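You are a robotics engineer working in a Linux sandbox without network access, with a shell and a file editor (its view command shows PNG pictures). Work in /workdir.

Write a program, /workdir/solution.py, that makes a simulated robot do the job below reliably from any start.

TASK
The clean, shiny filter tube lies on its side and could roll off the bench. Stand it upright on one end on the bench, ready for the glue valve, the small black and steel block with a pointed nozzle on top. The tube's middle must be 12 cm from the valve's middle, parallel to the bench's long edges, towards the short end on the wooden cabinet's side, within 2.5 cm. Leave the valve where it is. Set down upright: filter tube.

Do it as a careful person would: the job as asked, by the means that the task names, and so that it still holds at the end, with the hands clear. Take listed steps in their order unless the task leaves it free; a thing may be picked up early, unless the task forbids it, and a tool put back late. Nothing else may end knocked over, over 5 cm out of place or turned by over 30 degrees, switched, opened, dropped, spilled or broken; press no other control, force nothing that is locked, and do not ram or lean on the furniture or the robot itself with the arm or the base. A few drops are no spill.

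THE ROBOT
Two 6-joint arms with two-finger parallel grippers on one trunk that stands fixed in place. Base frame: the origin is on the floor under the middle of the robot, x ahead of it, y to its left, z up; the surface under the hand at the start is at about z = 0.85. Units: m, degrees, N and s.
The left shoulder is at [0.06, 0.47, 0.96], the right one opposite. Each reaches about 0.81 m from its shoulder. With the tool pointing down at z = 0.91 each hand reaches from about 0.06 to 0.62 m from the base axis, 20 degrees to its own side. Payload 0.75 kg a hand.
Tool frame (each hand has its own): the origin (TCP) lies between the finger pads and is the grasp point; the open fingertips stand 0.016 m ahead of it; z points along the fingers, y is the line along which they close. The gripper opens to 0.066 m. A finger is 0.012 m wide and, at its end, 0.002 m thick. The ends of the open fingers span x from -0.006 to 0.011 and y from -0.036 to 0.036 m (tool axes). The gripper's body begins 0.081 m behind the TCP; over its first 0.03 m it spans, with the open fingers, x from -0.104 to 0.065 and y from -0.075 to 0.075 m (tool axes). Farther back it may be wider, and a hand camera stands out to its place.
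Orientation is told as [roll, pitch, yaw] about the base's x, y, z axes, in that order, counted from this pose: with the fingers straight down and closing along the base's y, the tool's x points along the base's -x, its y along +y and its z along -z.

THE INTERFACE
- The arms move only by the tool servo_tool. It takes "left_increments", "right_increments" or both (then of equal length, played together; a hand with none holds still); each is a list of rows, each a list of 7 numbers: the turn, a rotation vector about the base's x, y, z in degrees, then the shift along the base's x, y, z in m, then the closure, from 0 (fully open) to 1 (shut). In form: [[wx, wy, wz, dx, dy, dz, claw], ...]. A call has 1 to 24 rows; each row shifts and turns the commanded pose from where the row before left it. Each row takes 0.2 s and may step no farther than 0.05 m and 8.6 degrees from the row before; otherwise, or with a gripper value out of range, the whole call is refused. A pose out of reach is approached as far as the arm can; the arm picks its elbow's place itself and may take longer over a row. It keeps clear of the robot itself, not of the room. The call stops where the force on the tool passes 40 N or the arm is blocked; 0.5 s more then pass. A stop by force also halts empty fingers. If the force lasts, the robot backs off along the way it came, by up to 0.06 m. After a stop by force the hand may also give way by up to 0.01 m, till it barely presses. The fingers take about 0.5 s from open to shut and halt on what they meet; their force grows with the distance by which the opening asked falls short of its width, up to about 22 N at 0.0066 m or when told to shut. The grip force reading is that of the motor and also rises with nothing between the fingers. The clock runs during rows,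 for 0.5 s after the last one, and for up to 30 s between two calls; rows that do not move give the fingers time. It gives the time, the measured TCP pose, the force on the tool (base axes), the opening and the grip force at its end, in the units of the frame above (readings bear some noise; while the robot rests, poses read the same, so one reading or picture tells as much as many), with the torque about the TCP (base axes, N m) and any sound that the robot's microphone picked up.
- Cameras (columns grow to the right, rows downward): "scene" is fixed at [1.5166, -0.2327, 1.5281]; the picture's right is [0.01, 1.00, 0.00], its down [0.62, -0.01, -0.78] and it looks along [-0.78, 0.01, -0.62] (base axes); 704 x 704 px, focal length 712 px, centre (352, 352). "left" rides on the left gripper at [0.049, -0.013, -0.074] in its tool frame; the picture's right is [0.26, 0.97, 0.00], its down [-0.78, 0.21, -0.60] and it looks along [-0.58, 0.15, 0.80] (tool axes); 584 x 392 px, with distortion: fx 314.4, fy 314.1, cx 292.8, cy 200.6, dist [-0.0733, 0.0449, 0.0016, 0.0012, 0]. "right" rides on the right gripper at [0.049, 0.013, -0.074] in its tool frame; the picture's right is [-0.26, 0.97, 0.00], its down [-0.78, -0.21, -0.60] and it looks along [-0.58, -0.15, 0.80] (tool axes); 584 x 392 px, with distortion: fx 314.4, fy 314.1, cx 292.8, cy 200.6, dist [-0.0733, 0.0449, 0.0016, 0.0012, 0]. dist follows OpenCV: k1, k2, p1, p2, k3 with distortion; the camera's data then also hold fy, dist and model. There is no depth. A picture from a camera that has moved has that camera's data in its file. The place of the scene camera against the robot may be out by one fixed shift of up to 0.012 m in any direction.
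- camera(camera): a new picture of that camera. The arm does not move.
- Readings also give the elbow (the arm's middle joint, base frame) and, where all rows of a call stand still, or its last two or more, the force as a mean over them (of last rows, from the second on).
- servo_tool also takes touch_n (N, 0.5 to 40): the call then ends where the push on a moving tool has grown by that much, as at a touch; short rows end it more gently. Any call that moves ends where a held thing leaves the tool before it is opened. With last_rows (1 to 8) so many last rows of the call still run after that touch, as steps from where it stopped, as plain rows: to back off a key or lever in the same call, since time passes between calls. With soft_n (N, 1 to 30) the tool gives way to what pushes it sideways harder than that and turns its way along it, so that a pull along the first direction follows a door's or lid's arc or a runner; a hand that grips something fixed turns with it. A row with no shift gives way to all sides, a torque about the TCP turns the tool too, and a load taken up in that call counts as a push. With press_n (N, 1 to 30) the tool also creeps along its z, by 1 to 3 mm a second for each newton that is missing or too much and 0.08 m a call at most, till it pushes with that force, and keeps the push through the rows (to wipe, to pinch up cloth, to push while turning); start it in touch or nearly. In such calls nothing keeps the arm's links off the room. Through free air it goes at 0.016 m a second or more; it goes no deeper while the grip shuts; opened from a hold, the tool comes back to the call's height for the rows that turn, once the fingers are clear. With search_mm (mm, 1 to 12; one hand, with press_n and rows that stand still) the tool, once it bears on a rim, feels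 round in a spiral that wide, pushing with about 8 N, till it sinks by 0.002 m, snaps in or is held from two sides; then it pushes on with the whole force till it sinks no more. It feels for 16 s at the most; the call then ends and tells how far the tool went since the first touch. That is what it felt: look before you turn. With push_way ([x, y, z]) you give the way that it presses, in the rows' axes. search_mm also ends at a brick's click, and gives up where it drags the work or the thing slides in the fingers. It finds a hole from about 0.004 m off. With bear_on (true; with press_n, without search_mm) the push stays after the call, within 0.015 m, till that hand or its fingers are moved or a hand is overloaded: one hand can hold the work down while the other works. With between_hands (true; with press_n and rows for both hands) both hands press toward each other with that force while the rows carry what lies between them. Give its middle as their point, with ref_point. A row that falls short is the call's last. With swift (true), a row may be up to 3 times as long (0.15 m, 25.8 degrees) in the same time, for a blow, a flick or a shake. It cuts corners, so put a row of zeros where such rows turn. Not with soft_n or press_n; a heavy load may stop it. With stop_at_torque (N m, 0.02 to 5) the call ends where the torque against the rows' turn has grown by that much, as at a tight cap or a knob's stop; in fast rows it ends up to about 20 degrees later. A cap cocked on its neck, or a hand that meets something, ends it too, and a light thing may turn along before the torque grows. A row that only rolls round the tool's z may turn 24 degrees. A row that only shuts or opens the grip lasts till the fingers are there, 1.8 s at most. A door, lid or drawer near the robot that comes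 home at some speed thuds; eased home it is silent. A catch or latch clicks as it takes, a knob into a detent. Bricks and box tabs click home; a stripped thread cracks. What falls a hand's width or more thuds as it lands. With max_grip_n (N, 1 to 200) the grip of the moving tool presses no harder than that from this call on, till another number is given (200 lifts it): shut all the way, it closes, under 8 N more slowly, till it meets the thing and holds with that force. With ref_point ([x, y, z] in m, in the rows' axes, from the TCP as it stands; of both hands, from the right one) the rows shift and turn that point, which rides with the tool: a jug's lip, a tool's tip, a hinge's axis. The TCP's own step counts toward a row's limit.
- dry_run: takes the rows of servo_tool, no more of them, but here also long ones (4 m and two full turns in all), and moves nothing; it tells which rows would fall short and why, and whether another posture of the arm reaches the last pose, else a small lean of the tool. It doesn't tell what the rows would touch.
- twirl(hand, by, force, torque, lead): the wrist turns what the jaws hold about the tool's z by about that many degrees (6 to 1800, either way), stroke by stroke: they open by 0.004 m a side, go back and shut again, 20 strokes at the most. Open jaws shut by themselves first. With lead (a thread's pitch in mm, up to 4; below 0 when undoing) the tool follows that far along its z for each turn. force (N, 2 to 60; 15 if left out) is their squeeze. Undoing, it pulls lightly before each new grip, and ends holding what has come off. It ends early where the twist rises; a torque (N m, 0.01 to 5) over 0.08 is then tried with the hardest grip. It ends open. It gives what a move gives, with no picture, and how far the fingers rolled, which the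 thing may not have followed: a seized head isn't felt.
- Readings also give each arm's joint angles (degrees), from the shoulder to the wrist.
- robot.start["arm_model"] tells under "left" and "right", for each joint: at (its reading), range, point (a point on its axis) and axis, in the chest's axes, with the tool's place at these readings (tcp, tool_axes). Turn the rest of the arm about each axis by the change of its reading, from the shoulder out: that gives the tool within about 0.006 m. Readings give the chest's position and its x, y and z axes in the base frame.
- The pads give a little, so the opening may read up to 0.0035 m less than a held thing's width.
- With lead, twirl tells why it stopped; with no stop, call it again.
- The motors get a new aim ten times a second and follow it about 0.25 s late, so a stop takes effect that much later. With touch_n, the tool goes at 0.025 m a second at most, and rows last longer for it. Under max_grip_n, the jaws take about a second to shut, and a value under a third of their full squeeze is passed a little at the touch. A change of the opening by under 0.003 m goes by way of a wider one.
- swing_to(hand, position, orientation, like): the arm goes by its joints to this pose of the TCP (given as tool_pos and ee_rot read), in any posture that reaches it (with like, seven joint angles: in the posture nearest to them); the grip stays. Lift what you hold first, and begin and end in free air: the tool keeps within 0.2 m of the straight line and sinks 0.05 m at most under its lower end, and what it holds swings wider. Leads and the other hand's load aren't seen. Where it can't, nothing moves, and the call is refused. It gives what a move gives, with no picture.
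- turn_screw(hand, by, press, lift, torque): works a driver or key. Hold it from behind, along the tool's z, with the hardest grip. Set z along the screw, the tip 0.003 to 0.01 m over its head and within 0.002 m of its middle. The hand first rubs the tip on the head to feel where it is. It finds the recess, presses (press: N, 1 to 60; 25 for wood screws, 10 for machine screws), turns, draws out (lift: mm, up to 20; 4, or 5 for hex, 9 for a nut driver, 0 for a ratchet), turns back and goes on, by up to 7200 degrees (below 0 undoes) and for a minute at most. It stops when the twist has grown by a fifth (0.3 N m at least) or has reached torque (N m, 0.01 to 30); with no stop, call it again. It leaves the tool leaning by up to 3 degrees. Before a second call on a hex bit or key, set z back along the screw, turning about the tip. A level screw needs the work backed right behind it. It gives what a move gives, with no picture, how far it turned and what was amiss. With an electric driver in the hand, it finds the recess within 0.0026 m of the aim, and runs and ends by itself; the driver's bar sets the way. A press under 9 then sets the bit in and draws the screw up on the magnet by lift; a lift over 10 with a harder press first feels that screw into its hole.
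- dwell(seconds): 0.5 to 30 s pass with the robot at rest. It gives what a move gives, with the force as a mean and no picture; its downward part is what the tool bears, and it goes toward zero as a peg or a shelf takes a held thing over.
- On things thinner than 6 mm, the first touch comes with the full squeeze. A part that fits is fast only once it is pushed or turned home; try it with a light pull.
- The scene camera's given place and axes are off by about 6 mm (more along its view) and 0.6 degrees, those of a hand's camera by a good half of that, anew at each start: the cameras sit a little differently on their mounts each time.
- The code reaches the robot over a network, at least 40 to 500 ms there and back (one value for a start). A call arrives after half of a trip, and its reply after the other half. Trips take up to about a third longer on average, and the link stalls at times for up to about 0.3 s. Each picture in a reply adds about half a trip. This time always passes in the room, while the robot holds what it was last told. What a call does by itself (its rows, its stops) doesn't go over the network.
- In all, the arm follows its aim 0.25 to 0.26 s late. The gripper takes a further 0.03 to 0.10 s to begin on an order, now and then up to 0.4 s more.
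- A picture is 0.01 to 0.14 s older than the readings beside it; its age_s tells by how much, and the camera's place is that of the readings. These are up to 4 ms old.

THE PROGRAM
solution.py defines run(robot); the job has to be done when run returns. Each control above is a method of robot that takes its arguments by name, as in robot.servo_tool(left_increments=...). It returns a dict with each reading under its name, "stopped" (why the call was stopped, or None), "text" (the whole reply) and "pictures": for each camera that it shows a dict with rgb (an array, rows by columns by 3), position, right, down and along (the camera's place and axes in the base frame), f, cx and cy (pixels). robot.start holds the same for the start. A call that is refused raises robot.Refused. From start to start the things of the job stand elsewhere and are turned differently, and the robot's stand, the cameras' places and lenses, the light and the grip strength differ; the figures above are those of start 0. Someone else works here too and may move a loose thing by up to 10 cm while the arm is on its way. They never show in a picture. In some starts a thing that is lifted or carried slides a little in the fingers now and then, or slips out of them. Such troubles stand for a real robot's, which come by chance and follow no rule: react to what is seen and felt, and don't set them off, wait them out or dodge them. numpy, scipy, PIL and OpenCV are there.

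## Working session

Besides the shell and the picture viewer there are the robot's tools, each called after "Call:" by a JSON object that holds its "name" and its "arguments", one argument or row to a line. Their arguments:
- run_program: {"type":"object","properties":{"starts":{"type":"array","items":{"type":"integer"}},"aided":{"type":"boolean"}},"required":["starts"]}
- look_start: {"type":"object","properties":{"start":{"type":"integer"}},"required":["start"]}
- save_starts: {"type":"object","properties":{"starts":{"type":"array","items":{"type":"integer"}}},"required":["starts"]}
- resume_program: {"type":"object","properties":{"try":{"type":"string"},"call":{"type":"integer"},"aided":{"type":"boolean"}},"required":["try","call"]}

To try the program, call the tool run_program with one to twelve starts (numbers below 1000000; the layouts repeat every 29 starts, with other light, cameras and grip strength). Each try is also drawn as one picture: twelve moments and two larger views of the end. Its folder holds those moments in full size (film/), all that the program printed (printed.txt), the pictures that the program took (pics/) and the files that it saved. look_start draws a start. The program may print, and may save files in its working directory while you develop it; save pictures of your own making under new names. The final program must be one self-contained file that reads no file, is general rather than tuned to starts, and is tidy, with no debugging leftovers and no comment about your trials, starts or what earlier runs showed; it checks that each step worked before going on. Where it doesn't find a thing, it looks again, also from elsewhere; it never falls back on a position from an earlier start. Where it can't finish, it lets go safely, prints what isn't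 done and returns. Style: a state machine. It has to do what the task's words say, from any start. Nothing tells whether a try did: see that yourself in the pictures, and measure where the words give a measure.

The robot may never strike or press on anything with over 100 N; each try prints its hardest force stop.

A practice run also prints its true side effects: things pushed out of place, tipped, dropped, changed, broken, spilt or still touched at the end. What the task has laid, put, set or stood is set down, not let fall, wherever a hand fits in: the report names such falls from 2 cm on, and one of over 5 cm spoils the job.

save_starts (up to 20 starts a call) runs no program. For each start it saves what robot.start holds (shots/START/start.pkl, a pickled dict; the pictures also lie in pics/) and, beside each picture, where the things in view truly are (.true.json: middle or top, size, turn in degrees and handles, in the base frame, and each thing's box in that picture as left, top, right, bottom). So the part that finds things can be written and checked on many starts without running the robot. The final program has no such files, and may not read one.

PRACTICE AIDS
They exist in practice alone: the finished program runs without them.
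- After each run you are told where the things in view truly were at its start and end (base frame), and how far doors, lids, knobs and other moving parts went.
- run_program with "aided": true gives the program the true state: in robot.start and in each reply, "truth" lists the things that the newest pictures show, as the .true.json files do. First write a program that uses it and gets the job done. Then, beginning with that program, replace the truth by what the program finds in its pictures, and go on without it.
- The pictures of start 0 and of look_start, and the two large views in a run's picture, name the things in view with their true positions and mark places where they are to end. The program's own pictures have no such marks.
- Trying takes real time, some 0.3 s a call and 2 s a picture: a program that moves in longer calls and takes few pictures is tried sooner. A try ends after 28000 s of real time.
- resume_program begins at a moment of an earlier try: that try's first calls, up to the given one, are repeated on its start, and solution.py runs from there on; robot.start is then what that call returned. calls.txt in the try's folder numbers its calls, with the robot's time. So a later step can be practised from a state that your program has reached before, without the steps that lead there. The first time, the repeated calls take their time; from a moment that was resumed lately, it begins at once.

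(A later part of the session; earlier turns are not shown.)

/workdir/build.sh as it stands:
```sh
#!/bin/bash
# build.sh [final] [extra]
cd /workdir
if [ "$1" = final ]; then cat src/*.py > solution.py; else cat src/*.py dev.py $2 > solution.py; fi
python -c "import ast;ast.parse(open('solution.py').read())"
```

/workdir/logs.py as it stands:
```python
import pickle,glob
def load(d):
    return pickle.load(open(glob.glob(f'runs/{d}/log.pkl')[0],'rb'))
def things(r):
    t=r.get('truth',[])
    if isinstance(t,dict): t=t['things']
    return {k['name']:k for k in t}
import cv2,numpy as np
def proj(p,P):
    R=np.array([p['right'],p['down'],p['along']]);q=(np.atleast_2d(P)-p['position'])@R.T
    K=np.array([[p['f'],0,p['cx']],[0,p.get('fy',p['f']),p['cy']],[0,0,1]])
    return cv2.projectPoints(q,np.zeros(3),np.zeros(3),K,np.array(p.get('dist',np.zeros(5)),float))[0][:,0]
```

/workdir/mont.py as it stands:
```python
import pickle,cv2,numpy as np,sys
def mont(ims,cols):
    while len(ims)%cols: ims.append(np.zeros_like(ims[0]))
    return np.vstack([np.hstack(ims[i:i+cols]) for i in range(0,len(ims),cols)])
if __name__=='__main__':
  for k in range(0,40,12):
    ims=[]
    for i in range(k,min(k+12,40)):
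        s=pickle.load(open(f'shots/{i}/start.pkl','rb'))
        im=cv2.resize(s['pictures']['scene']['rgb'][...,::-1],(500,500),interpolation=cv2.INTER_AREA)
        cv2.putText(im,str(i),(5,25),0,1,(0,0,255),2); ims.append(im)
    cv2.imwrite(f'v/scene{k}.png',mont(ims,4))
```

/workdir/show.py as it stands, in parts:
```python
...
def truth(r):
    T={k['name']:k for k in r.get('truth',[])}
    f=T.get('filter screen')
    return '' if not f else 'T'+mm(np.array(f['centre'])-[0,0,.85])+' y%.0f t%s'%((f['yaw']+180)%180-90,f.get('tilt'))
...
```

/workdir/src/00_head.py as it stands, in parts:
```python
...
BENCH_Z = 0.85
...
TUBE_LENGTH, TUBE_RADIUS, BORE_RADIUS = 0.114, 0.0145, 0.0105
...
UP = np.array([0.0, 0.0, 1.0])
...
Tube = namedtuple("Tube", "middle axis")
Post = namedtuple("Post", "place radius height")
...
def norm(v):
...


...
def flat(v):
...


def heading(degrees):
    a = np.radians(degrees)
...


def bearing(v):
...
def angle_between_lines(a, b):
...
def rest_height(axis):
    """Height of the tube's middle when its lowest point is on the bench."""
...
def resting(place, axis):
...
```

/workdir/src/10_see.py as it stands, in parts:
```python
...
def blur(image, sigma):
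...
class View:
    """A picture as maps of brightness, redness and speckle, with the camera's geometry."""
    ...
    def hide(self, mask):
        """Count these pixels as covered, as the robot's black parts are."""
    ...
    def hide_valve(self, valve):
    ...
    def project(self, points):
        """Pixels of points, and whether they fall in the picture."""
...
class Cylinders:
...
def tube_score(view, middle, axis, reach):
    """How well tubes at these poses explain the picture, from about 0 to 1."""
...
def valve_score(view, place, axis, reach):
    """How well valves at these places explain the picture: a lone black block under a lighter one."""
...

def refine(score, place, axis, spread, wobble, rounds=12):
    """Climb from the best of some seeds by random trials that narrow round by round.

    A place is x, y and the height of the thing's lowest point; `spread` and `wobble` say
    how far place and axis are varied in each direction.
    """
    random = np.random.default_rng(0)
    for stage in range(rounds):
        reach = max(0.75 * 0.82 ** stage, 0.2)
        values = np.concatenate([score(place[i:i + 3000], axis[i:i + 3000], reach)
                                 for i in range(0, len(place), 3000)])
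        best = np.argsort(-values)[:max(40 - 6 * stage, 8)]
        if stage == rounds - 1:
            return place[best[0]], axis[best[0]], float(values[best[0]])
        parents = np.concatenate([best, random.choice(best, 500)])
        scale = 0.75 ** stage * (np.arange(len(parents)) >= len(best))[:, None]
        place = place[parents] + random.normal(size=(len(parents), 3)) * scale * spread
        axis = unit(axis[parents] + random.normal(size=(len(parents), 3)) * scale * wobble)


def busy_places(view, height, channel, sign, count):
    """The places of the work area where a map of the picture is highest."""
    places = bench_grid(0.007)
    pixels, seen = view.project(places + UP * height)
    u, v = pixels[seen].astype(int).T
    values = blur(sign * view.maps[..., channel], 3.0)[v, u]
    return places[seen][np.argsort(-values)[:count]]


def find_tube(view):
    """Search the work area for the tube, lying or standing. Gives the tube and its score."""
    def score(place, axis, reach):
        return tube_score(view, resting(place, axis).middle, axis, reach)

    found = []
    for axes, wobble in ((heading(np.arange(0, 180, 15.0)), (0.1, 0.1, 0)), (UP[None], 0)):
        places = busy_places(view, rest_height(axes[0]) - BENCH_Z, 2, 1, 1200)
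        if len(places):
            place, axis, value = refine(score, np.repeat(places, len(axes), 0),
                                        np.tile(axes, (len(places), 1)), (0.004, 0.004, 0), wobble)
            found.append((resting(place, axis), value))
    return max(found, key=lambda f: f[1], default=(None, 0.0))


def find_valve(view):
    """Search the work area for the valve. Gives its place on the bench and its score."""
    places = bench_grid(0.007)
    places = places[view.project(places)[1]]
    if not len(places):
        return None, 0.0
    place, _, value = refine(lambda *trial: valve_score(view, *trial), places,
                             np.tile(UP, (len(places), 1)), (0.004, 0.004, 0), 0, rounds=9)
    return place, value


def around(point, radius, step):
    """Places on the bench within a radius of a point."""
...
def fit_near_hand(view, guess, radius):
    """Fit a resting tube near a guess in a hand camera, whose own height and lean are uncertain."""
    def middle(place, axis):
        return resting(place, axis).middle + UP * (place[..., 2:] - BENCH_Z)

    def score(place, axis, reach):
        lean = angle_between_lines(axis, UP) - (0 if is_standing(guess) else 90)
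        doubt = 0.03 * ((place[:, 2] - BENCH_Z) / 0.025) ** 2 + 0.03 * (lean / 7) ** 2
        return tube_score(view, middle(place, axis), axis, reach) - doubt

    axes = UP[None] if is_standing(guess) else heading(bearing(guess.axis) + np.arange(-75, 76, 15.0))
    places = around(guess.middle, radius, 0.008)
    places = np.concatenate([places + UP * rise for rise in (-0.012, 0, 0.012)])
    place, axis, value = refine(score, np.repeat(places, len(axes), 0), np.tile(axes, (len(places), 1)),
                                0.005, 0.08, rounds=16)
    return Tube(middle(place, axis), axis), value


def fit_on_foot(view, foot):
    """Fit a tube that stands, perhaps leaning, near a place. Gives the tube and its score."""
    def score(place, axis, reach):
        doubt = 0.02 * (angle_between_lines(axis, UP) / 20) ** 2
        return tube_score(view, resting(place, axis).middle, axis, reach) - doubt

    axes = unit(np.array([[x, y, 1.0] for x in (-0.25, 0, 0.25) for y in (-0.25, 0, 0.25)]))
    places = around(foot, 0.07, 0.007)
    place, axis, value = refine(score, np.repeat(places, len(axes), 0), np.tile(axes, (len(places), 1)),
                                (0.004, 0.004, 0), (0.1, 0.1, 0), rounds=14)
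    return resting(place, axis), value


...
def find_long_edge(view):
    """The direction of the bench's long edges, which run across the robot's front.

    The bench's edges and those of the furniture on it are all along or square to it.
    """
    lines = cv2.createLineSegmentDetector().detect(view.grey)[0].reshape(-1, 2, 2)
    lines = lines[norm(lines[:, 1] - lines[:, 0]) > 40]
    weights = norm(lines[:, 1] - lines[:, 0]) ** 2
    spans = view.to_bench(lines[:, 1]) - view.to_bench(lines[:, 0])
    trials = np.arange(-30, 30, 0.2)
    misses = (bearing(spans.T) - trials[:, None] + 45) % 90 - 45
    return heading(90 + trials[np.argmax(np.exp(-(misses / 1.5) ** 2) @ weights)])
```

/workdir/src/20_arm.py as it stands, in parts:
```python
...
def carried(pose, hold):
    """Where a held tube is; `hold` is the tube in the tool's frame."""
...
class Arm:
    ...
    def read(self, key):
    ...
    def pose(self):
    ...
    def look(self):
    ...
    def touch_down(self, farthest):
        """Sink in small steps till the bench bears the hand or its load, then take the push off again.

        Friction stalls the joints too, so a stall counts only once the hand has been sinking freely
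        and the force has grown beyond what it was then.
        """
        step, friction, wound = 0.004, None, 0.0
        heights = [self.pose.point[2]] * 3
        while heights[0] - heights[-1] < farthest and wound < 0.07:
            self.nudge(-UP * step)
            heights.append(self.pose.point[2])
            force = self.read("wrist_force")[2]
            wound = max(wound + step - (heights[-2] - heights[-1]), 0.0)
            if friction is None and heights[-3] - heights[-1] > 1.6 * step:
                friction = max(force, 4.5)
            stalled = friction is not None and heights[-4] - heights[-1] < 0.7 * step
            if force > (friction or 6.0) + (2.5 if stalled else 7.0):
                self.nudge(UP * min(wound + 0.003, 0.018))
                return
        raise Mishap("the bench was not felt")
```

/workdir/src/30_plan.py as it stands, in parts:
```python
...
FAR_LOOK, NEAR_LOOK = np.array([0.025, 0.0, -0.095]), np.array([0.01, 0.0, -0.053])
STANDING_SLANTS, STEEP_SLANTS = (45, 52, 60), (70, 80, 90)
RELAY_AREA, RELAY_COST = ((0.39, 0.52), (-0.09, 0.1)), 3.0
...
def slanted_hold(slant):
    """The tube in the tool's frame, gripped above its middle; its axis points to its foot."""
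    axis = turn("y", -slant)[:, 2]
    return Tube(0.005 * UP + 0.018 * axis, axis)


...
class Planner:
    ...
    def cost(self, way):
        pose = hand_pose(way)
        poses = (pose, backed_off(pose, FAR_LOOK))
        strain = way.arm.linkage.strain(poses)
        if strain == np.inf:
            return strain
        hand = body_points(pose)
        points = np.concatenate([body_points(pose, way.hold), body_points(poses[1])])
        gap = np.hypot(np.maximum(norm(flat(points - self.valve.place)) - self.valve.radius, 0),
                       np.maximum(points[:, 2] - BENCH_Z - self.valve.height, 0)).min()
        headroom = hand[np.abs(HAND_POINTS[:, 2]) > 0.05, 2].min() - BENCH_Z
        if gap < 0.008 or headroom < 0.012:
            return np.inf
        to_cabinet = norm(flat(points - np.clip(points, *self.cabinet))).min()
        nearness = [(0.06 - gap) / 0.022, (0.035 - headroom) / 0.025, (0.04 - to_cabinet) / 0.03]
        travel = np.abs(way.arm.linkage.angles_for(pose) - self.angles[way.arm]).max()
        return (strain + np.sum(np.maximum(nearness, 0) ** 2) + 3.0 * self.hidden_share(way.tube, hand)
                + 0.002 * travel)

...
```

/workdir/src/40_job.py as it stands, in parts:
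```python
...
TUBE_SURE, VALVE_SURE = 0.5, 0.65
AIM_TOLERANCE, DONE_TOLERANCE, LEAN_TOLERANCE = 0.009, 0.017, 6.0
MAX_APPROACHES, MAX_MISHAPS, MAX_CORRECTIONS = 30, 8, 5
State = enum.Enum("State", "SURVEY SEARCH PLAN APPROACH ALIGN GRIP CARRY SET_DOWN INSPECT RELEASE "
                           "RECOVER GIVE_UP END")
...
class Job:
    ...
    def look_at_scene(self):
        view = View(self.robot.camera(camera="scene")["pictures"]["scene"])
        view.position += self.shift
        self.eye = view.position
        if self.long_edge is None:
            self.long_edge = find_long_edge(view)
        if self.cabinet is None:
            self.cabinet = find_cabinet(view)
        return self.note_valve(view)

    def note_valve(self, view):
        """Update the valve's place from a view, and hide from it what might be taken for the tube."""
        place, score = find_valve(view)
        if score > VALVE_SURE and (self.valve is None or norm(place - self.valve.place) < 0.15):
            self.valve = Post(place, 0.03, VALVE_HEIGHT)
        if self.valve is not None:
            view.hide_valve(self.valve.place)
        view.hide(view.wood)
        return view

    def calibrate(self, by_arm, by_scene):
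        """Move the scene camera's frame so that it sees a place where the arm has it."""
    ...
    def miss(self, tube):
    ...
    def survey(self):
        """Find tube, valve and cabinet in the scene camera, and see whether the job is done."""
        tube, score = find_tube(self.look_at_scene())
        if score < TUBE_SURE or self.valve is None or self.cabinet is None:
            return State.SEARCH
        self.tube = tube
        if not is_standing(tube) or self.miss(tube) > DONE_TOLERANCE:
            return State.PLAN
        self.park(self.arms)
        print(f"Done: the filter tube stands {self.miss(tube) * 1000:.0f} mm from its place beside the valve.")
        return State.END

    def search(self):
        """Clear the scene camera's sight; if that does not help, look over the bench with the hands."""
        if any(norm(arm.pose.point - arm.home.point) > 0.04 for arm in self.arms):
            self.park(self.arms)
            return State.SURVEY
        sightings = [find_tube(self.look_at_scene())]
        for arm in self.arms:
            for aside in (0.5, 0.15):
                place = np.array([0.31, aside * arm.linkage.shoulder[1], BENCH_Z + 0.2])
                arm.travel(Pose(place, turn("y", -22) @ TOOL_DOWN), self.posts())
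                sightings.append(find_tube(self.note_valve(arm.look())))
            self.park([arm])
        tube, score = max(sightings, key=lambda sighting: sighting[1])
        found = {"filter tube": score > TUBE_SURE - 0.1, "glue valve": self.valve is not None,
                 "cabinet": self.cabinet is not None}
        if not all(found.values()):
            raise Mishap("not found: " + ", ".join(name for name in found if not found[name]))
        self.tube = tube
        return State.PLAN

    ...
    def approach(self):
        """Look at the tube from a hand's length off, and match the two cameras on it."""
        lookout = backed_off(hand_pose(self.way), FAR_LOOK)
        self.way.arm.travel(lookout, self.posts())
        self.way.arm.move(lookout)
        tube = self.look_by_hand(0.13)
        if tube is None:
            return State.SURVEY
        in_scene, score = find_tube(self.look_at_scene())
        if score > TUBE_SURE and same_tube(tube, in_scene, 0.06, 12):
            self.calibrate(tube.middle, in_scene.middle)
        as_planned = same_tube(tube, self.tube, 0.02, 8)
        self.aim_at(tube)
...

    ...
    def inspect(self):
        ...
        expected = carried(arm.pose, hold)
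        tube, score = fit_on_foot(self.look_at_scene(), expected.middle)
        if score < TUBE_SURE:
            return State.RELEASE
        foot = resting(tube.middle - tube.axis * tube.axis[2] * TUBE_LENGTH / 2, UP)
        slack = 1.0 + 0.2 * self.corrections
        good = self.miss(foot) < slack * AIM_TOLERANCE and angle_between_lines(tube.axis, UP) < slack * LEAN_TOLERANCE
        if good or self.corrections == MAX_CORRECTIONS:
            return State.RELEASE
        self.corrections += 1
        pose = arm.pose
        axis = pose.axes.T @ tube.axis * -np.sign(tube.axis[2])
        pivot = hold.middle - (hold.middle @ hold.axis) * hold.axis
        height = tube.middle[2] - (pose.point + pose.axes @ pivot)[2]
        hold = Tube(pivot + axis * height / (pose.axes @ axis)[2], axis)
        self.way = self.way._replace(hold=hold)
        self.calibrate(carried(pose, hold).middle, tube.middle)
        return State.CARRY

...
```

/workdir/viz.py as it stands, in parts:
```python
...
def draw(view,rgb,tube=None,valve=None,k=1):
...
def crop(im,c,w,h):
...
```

```bash
cd /workdir; cat > lg.py <<'E'
from viz import *
def entries(d):
    """yield (state, call number, picture name, picture dict, reply, following fits, after, last servo reply)"""
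    L=pickle.load(open(f'runs/{d}/log.pkl','rb'));st=None;n=0;out=[];shift=np.zeros(3);last=None
    for e in L:
        if e[0]=='state': st=e[1];cur=[]
        elif e[0]=='call':
            n+=1
            if e[1]=='servo_tool': last=e[3]
            for c,p in e[3]['pictures'].items():
                p=dict(p);p['rgb']=cv2.imdecode(p['rgb'],1)
                out.append(dict(state=st,n=n,cam=c,pic=p,truth={k['name']:k for k in e[3]['truth']},fits=[],shift=shift,last=last));cur.append(out[-1])
        elif e[0]=='fit' and out: out[-1]['fits'].append(e[1:])
        elif e[0]=='after':
            shift=e[2]['shift']
            for o in cur: o['after']=e[2]
    return out
def view_of(o):
    v=View(o['pic'])
    if o['cam']=='scene': v.position=v.position+o['shift']
    return v
E
cat > t11.py <<'E'
from lg import *
import sys
ims=[]
for d in sys.argv[1:]:
  for dd in sorted(glob.glob('runs/'+d)):
    for o in entries(dd[5:]):
        if o['state']!='inspect' or o['cam']!='scene': continue
        v=view_of(o);f=[f for f in o['fits'] if f[0]=='fit_on_foot'][0];t=Tube(*f[1])
        im=draw(v,o['pic']['rgb'],t,None,3)
        im=crop(im,v.project(t.middle)[0]*3,400,400)
        cv2.putText(im,'%s #%d %.2f L%.0f/%s'%(dd[5:],o['n'],f[2],angle_between_lines(t.axis,UP),o['truth'].get('filter screen',{}).get('tilt')),(3,18),0,.55,(0,255,255),2);ims.append(im)
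cv2.imwrite('v/i.png',mont(ims[:20],5))
E
python t11.py '007_*'
```

```text
(no output)
```

View /workdir/v/i.png

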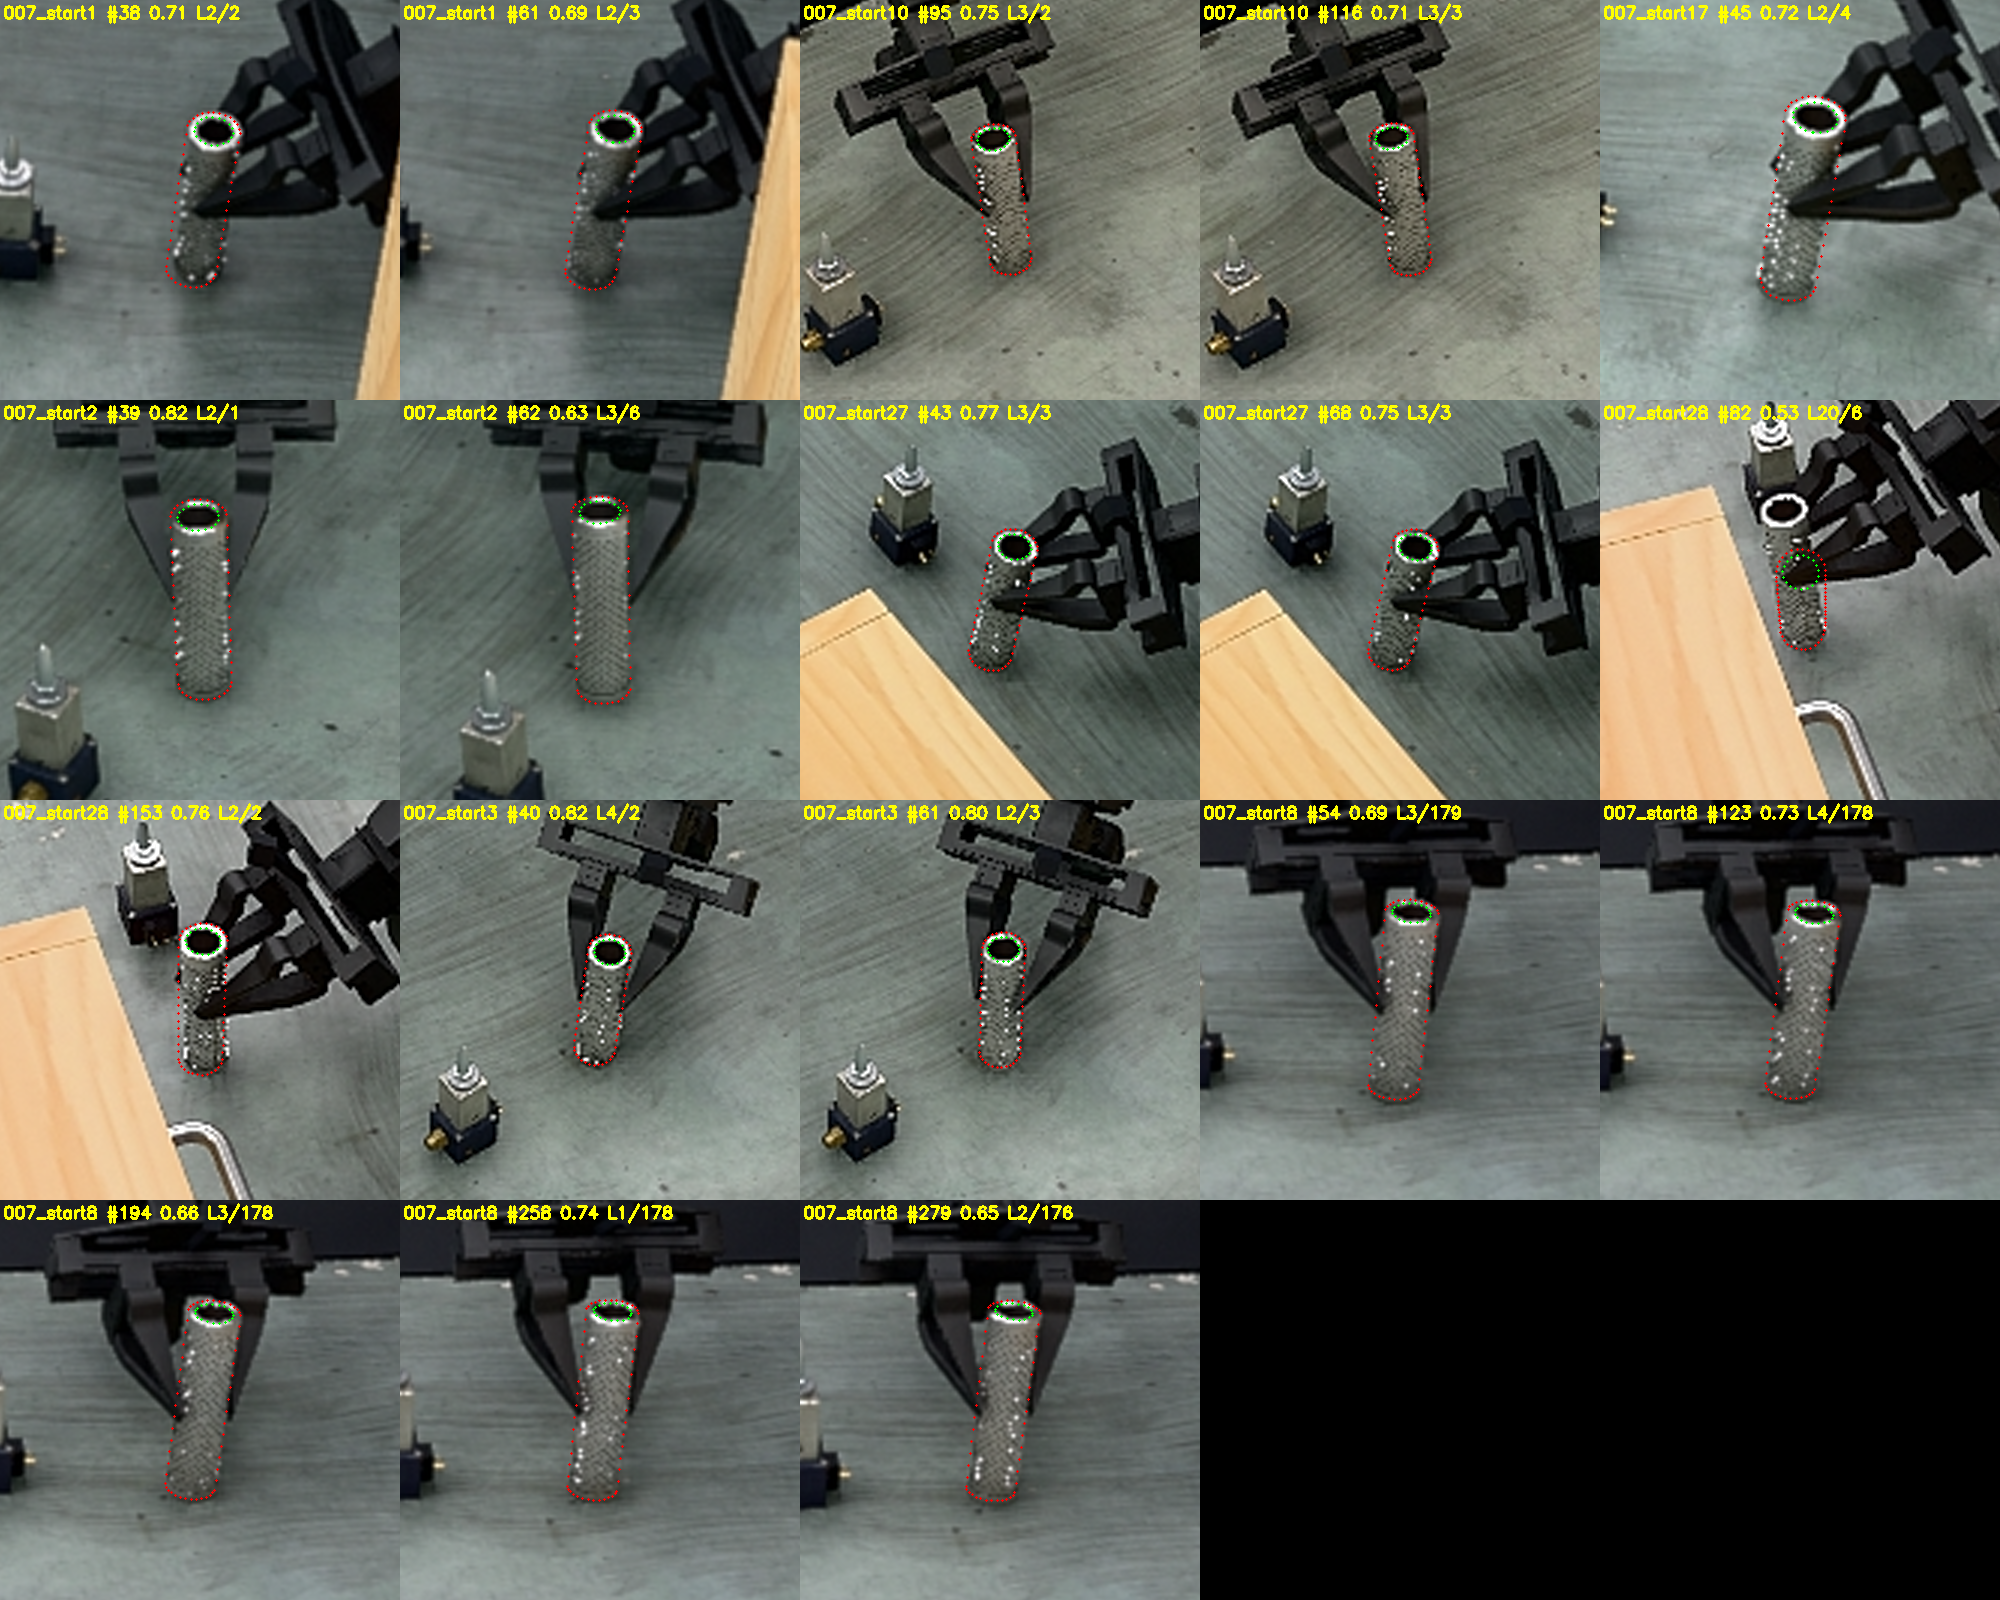

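```bash
cd /workdir; python - <<'E'
def sub(p,*pairs):
    s=open(p).read()
    for a,b in pairs:
        assert s.count(a)==1,(a,s.count(a))
        s=s.replace(a,b)
    open(p,'w').write(s)
sub('src/10_see.py',
('''def find_tube(view):
    """Search the work area for the tube, lying or standing. Gives the tube and its score."""
    def score(place, axis, reach):
        return tube_score(view, resting(place, axis).middle, axis, reach)

    found = []
    for axes, wobble in ((heading(np.arange(0, 180, 15.0)), (0.1, 0.1, 0)), (UP[None], 0)):
        places = busy_places(view, rest_height(axes[0]) - BENCH_Z, 2, 1, 1200)
        if len(places):
            place, axis, value = refine(score, np.repeat(places, len(axes), 0),
                                        np.tile(axes, (len(places), 1)), (0.004, 0.004, 0), wobble)
            found.append((resting(place, axis), value))
    return max(found, key=lambda f: f[1], default=(None, 0.0))
''','''def find_tube(view, valve):
    """Search the work area for the tube, standing or lying. Gives the tube and its score."""
    def score(place, axis, reach):
        on_valve = valve is not None and norm(flat(place - valve.place)) < valve.radius + TUBE_RADIUS
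        return tube_score(view, resting(place, axis).middle, axis, reach) - on_valve

    def search(axes, wobble):
        places = speckled_places(view, rest_height(axes[0]) - BENCH_Z)
        if not len(places):
            return None, 0.0
        place, axis, value = refine(score, places, axes, (0.004, 0.004, 0), wobble)
        return resting(place, axis), value

    view.hide(view.wood)
    standing = search(UP[None], 0)
    if valve is not None:
        view.hide_valve(valve.place)
    lying = search(heading(np.arange(0, 180, 15.0)), (0.1, 0.1, 0))
    return max(standing, lying, key=lambda found: found[1])
'''),
('''def busy_places(view, height, channel, sign, count):
    """The places of the work area where a map of the picture is highest."""''','''def speckled_places(view, height):
    """The places of the work area that look most speckled at a height over the bench."""'''),
('''    values = blur(sign * view.maps[..., channel], 3.0)[v, u]
    return places[seen][np.argsort(-values)[:count]]''','''    return places[seen][np.argsort(-blur(view.maps[..., 2], 3.0)[v, u])[:1200]]'''),
('''def refine(score, place, axis, spread, wobble, rounds=12):
    """Climb from the best of some seeds by random trials that narrow round by round.
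''','''def refine(score, places, axes, spread, wobble, rounds=12):
    """Climb from the best pairs of places and axes by random steps that narrow round by round.
'''),
('''    random = np.random.default_rng(0)
''','''    random = np.random.default_rng(0)
    place, axis = np.repeat(places, len(axes), 0), np.tile(axes, (len(places), 1))
'''),
('''    place, _, value = refine(lambda *trial: valve_score(view, *trial), places,
                             np.tile(UP, (len(places), 1)), (0.004, 0.004, 0), 0, rounds=9)''',
'''    place, _, value = refine(functools.partial(valve_score, view), places, UP[None], (0.004, 0.004, 0), 0, rounds=9)'''),
('''heading(bearing(guess.axis) + np.arange(-75, 76, 15.0))''','''heading(bearing(guess.axis) + np.arange(0, 180, 15.0))'''),
('''    place, axis, value = refine(score, np.repeat(places, len(axes), 0), np.tile(axes, (len(places), 1)),
                                0.005, 0.08, rounds=16)''','''    place, axis, value = refine(score, places, axes, 0.005, 0.08, rounds=16)'''),
('''    places = around(foot, 0.07, 0.007)
    place, axis, value = refine(score, np.repeat(places, len(axes), 0), np.tile(axes, (len(places), 1)),
                                (0.004, 0.004, 0), (0.1, 0.1, 0), rounds=14)''','''    view.hide(view.wood)
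    place, axis, value = refine(score, around(foot, 0.07, 0.007), axes, (0.004, 0.004, 0), (0.1, 0.1, 0), rounds=14)'''),
('''    trials = np.arange(-30, 30, 0.2)
    misses = (bearing(spans.T) - trials[:, None] + 45) % 90 - 45
    return heading(90 + trials[''','''    turns = np.arange(-30, 30, 0.2)
    misses = (bearing(spans.T) - turns[:, None] + 45) % 90 - 45
    return heading(90 + turns['''))
sub('src/20_arm.py',("friction = max(force, 4.5)","friction = max(force, 5.0)"),("(2.5 if stalled else 7.0)","(3.3 if stalled else 7.0)"))
sub('src/30_plan.py',("(0.035 - headroom) / 0.025","(0.045 - headroom) / 0.025"))
sub('src/40_job.py',
('''        return self.note_valve(view)

    def note_valve(self, view):
        """Update the valve's place from a view, and hide from it what might be taken for the tube."""
''','''        self.note_valve(view)
        return view

    def note_valve(self, view):
'''),
('''        if self.valve is not None:
            view.hide_valve(self.valve.place)
        view.hide(view.wood)
        return view
''','''
    def look_for_tube(self):
        view = self.look_at_scene()
        return find_tube(view, self.valve)
'''),
("tube, score = find_tube(self.look_at_scene())","tube, score = self.look_for_tube()"),
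("sightings = [find_tube(self.look_at_scene())]","sightings = [self.look_for_tube()]"),
("in_scene, score = find_tube(self.look_at_scene())","in_scene, score = self.look_for_tube()"),
('''                sightings.append(find_tube(self.note_valve(arm.look())))
''','''                view = arm.look()
                self.note_valve(view)
                sightings.append(find_tube(view, self.valve))
'''),
('''        if score < TUBE_SURE:
            return State.RELEASE
''','''        if score < TUBE_SURE + 0.08:
            return State.RELEASE
'''),
('''        good = self.miss(foot) < slack * AIM_TOLERANCE and angle_between_lines(tube.axis, UP) < slack * LEAN_TOLERANCE
        if good or self.corrections == MAX_CORRECTIONS:
            return State.RELEASE
''','''        upright = angle_between_lines(tube.axis, UP) < LEAN_TOLERANCE
        if upright and self.miss(foot) < slack * AIM_TOLERANCE or self.corrections == MAX_CORRECTIONS:
            return State.RELEASE
'''),
('''        axis = pose.axes.T @ tube.axis * -np.sign(tube.axis[2])
        pivot = hold.middle - (hold.middle @ hold.axis) * hold.axis
        height = tube.middle[2] - (pose.point + pose.axes @ pivot)[2]
        hold = Tube(pivot + axis * height / (pose.axes @ axis)[2], axis)
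        self.way = self.way._replace(hold=hold)
        self.calibrate(carried(pose, hold).middle, tube.middle)
''','''        axis = hold.axis if upright else pose.axes.T @ tube.axis * -np.sign(tube.axis[2])
        overhang = pose.point[2] - tube.middle[2] - GRIP_DEPTH * axis[2]
        hold = Tube(GRIP_DEPTH * UP + max(overhang, GRIP_OFFSET) * axis, axis)
        self.way = self.way._replace(hold=hold)
        self.calibrate(carried(pose, hold).middle, (foot if upright else tube).middle)
'''))
sub('src/30_plan.py',("Tube(0.005 * UP + 0.018 * axis, axis)","Tube(GRIP_DEPTH * UP + GRIP_OFFSET * axis, axis)"),
("STANDING_SLANTS, STEEP","GRIP_DEPTH, GRIP_OFFSET = 0.005, 0.018\nSTANDING_SLANTS, STEEP"))
E
cat > t12.py <<'E'
from lg import *
import sys
# re-run the scene finders on logged pictures
for dd in sorted(glob.glob('runs/'+sys.argv[1])):
    out=[]
    for o in entries(dd[5:]):
        if o['cam']!='scene' or o['state'] not in('inspect','survey'): continue
        v=view_of(o);T=o['truth']
        val,sv=find_valve(v)
        if sv>.65: valve=Post(val,.03,.1)
        if o['state']=='inspect': t,s=fit_on_foot(v,o['after']['tube'][0])
        else: t,s=find_tube(v,valve)
        e=-1
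        if len(T)==2: e=1000*norm(flat((t.middle-valve.place)-(np.array(T['filter screen']['centre'])-T['glue valve']['centre'])))
        out.append('%s v%.2f t%.2f e%.0f L%.0f/%s'%(o['state'][0],sv,s,e,angle_between_lines(t.axis,UP),T.get('filter screen',{}).get('tilt')))
    print(dd[5:],' | '.join(out))
E
python t12.py '007_*'
cat > tw_hand.py <<'E'


def TWEAK(job):
    for name in ('carry', 'set_down'):
        def g(f=getattr(job, name)):
            job.way.arm.look()
            return f()
        setattr(job, name, g)
E
./build.sh dev tw_hand.py
```

```text
007_start1 s v0.92 t0.90 e4 L90/90 | i v0.92 t0.71 e6 L2/2 | i v0.91 t0.69 e4 L2/3 | s v0.91 t0.81 e-1 L0/0
007_start10 s v0.86 t0.90 e4 L90/90 | s v0.87 t0.66 e4 L90/90 | i v0.85 t0.75 e4 L3/2 | i v0.85 t0.71 e4 L3/3 | s v0.87 t0.83 e4 L0/0
007_start17 s v0.88 t0.86 e2 L90/90 | i v0.88 t0.72 e2 L2/4 | s v0.88 t0.85 e-1 L0/0
007_start2 s v0.76 t0.77 e3 L90/90 | i v0.75 t0.81 e3 L2/1 | i v0.75 t0.63 e2 L3/6 | s v0.75 t0.80 e-1 L0/0
007_start27 s v0.93 t0.75 e2 L90/90 | i v0.92 t0.77 e2 L3/3 | i v0.92 t0.75 e2 L3/3 | s v0.93 t0.84 e3 L0/0
007_start28 s v0.96 t0.65 e6 L90/90 | s v0.95 t0.64 e-1 L90/90 | i v0.58 t0.71 e12 L7/6 | s v0.95 t0.85 e-1 L90/90 | i v0.67 t0.75 e5 L3/2 | s v0.90 t0.81 e-1 L0/0
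007_start3 s v0.86 t0.87 e5 L90/90 | i v0.85 t0.82 e3 L4/2 | i v0.85 t0.80 e4 L2/3 | s v0.85 t0.77 e-1 L0/0
007_start8 s v0.92 t0.88 e2 L90/90 | i v0.91 t0.69 e2 L2/179 | s v0.91 t0.90 e-1 L90/90 | i v0.92 t0.73 e1 L4/178 | s v0.91 t0.83 e-1 L90/90 | i v0.91 t0.66 e0 L3/178 | s v0.91 t0.61 e-1 L90/90 | i v0.91 t0.74 e1 L1/178 | i v0.92 t0.65 e4 L2/176 | s v0.91 t0.71 e-1 L0/180
```

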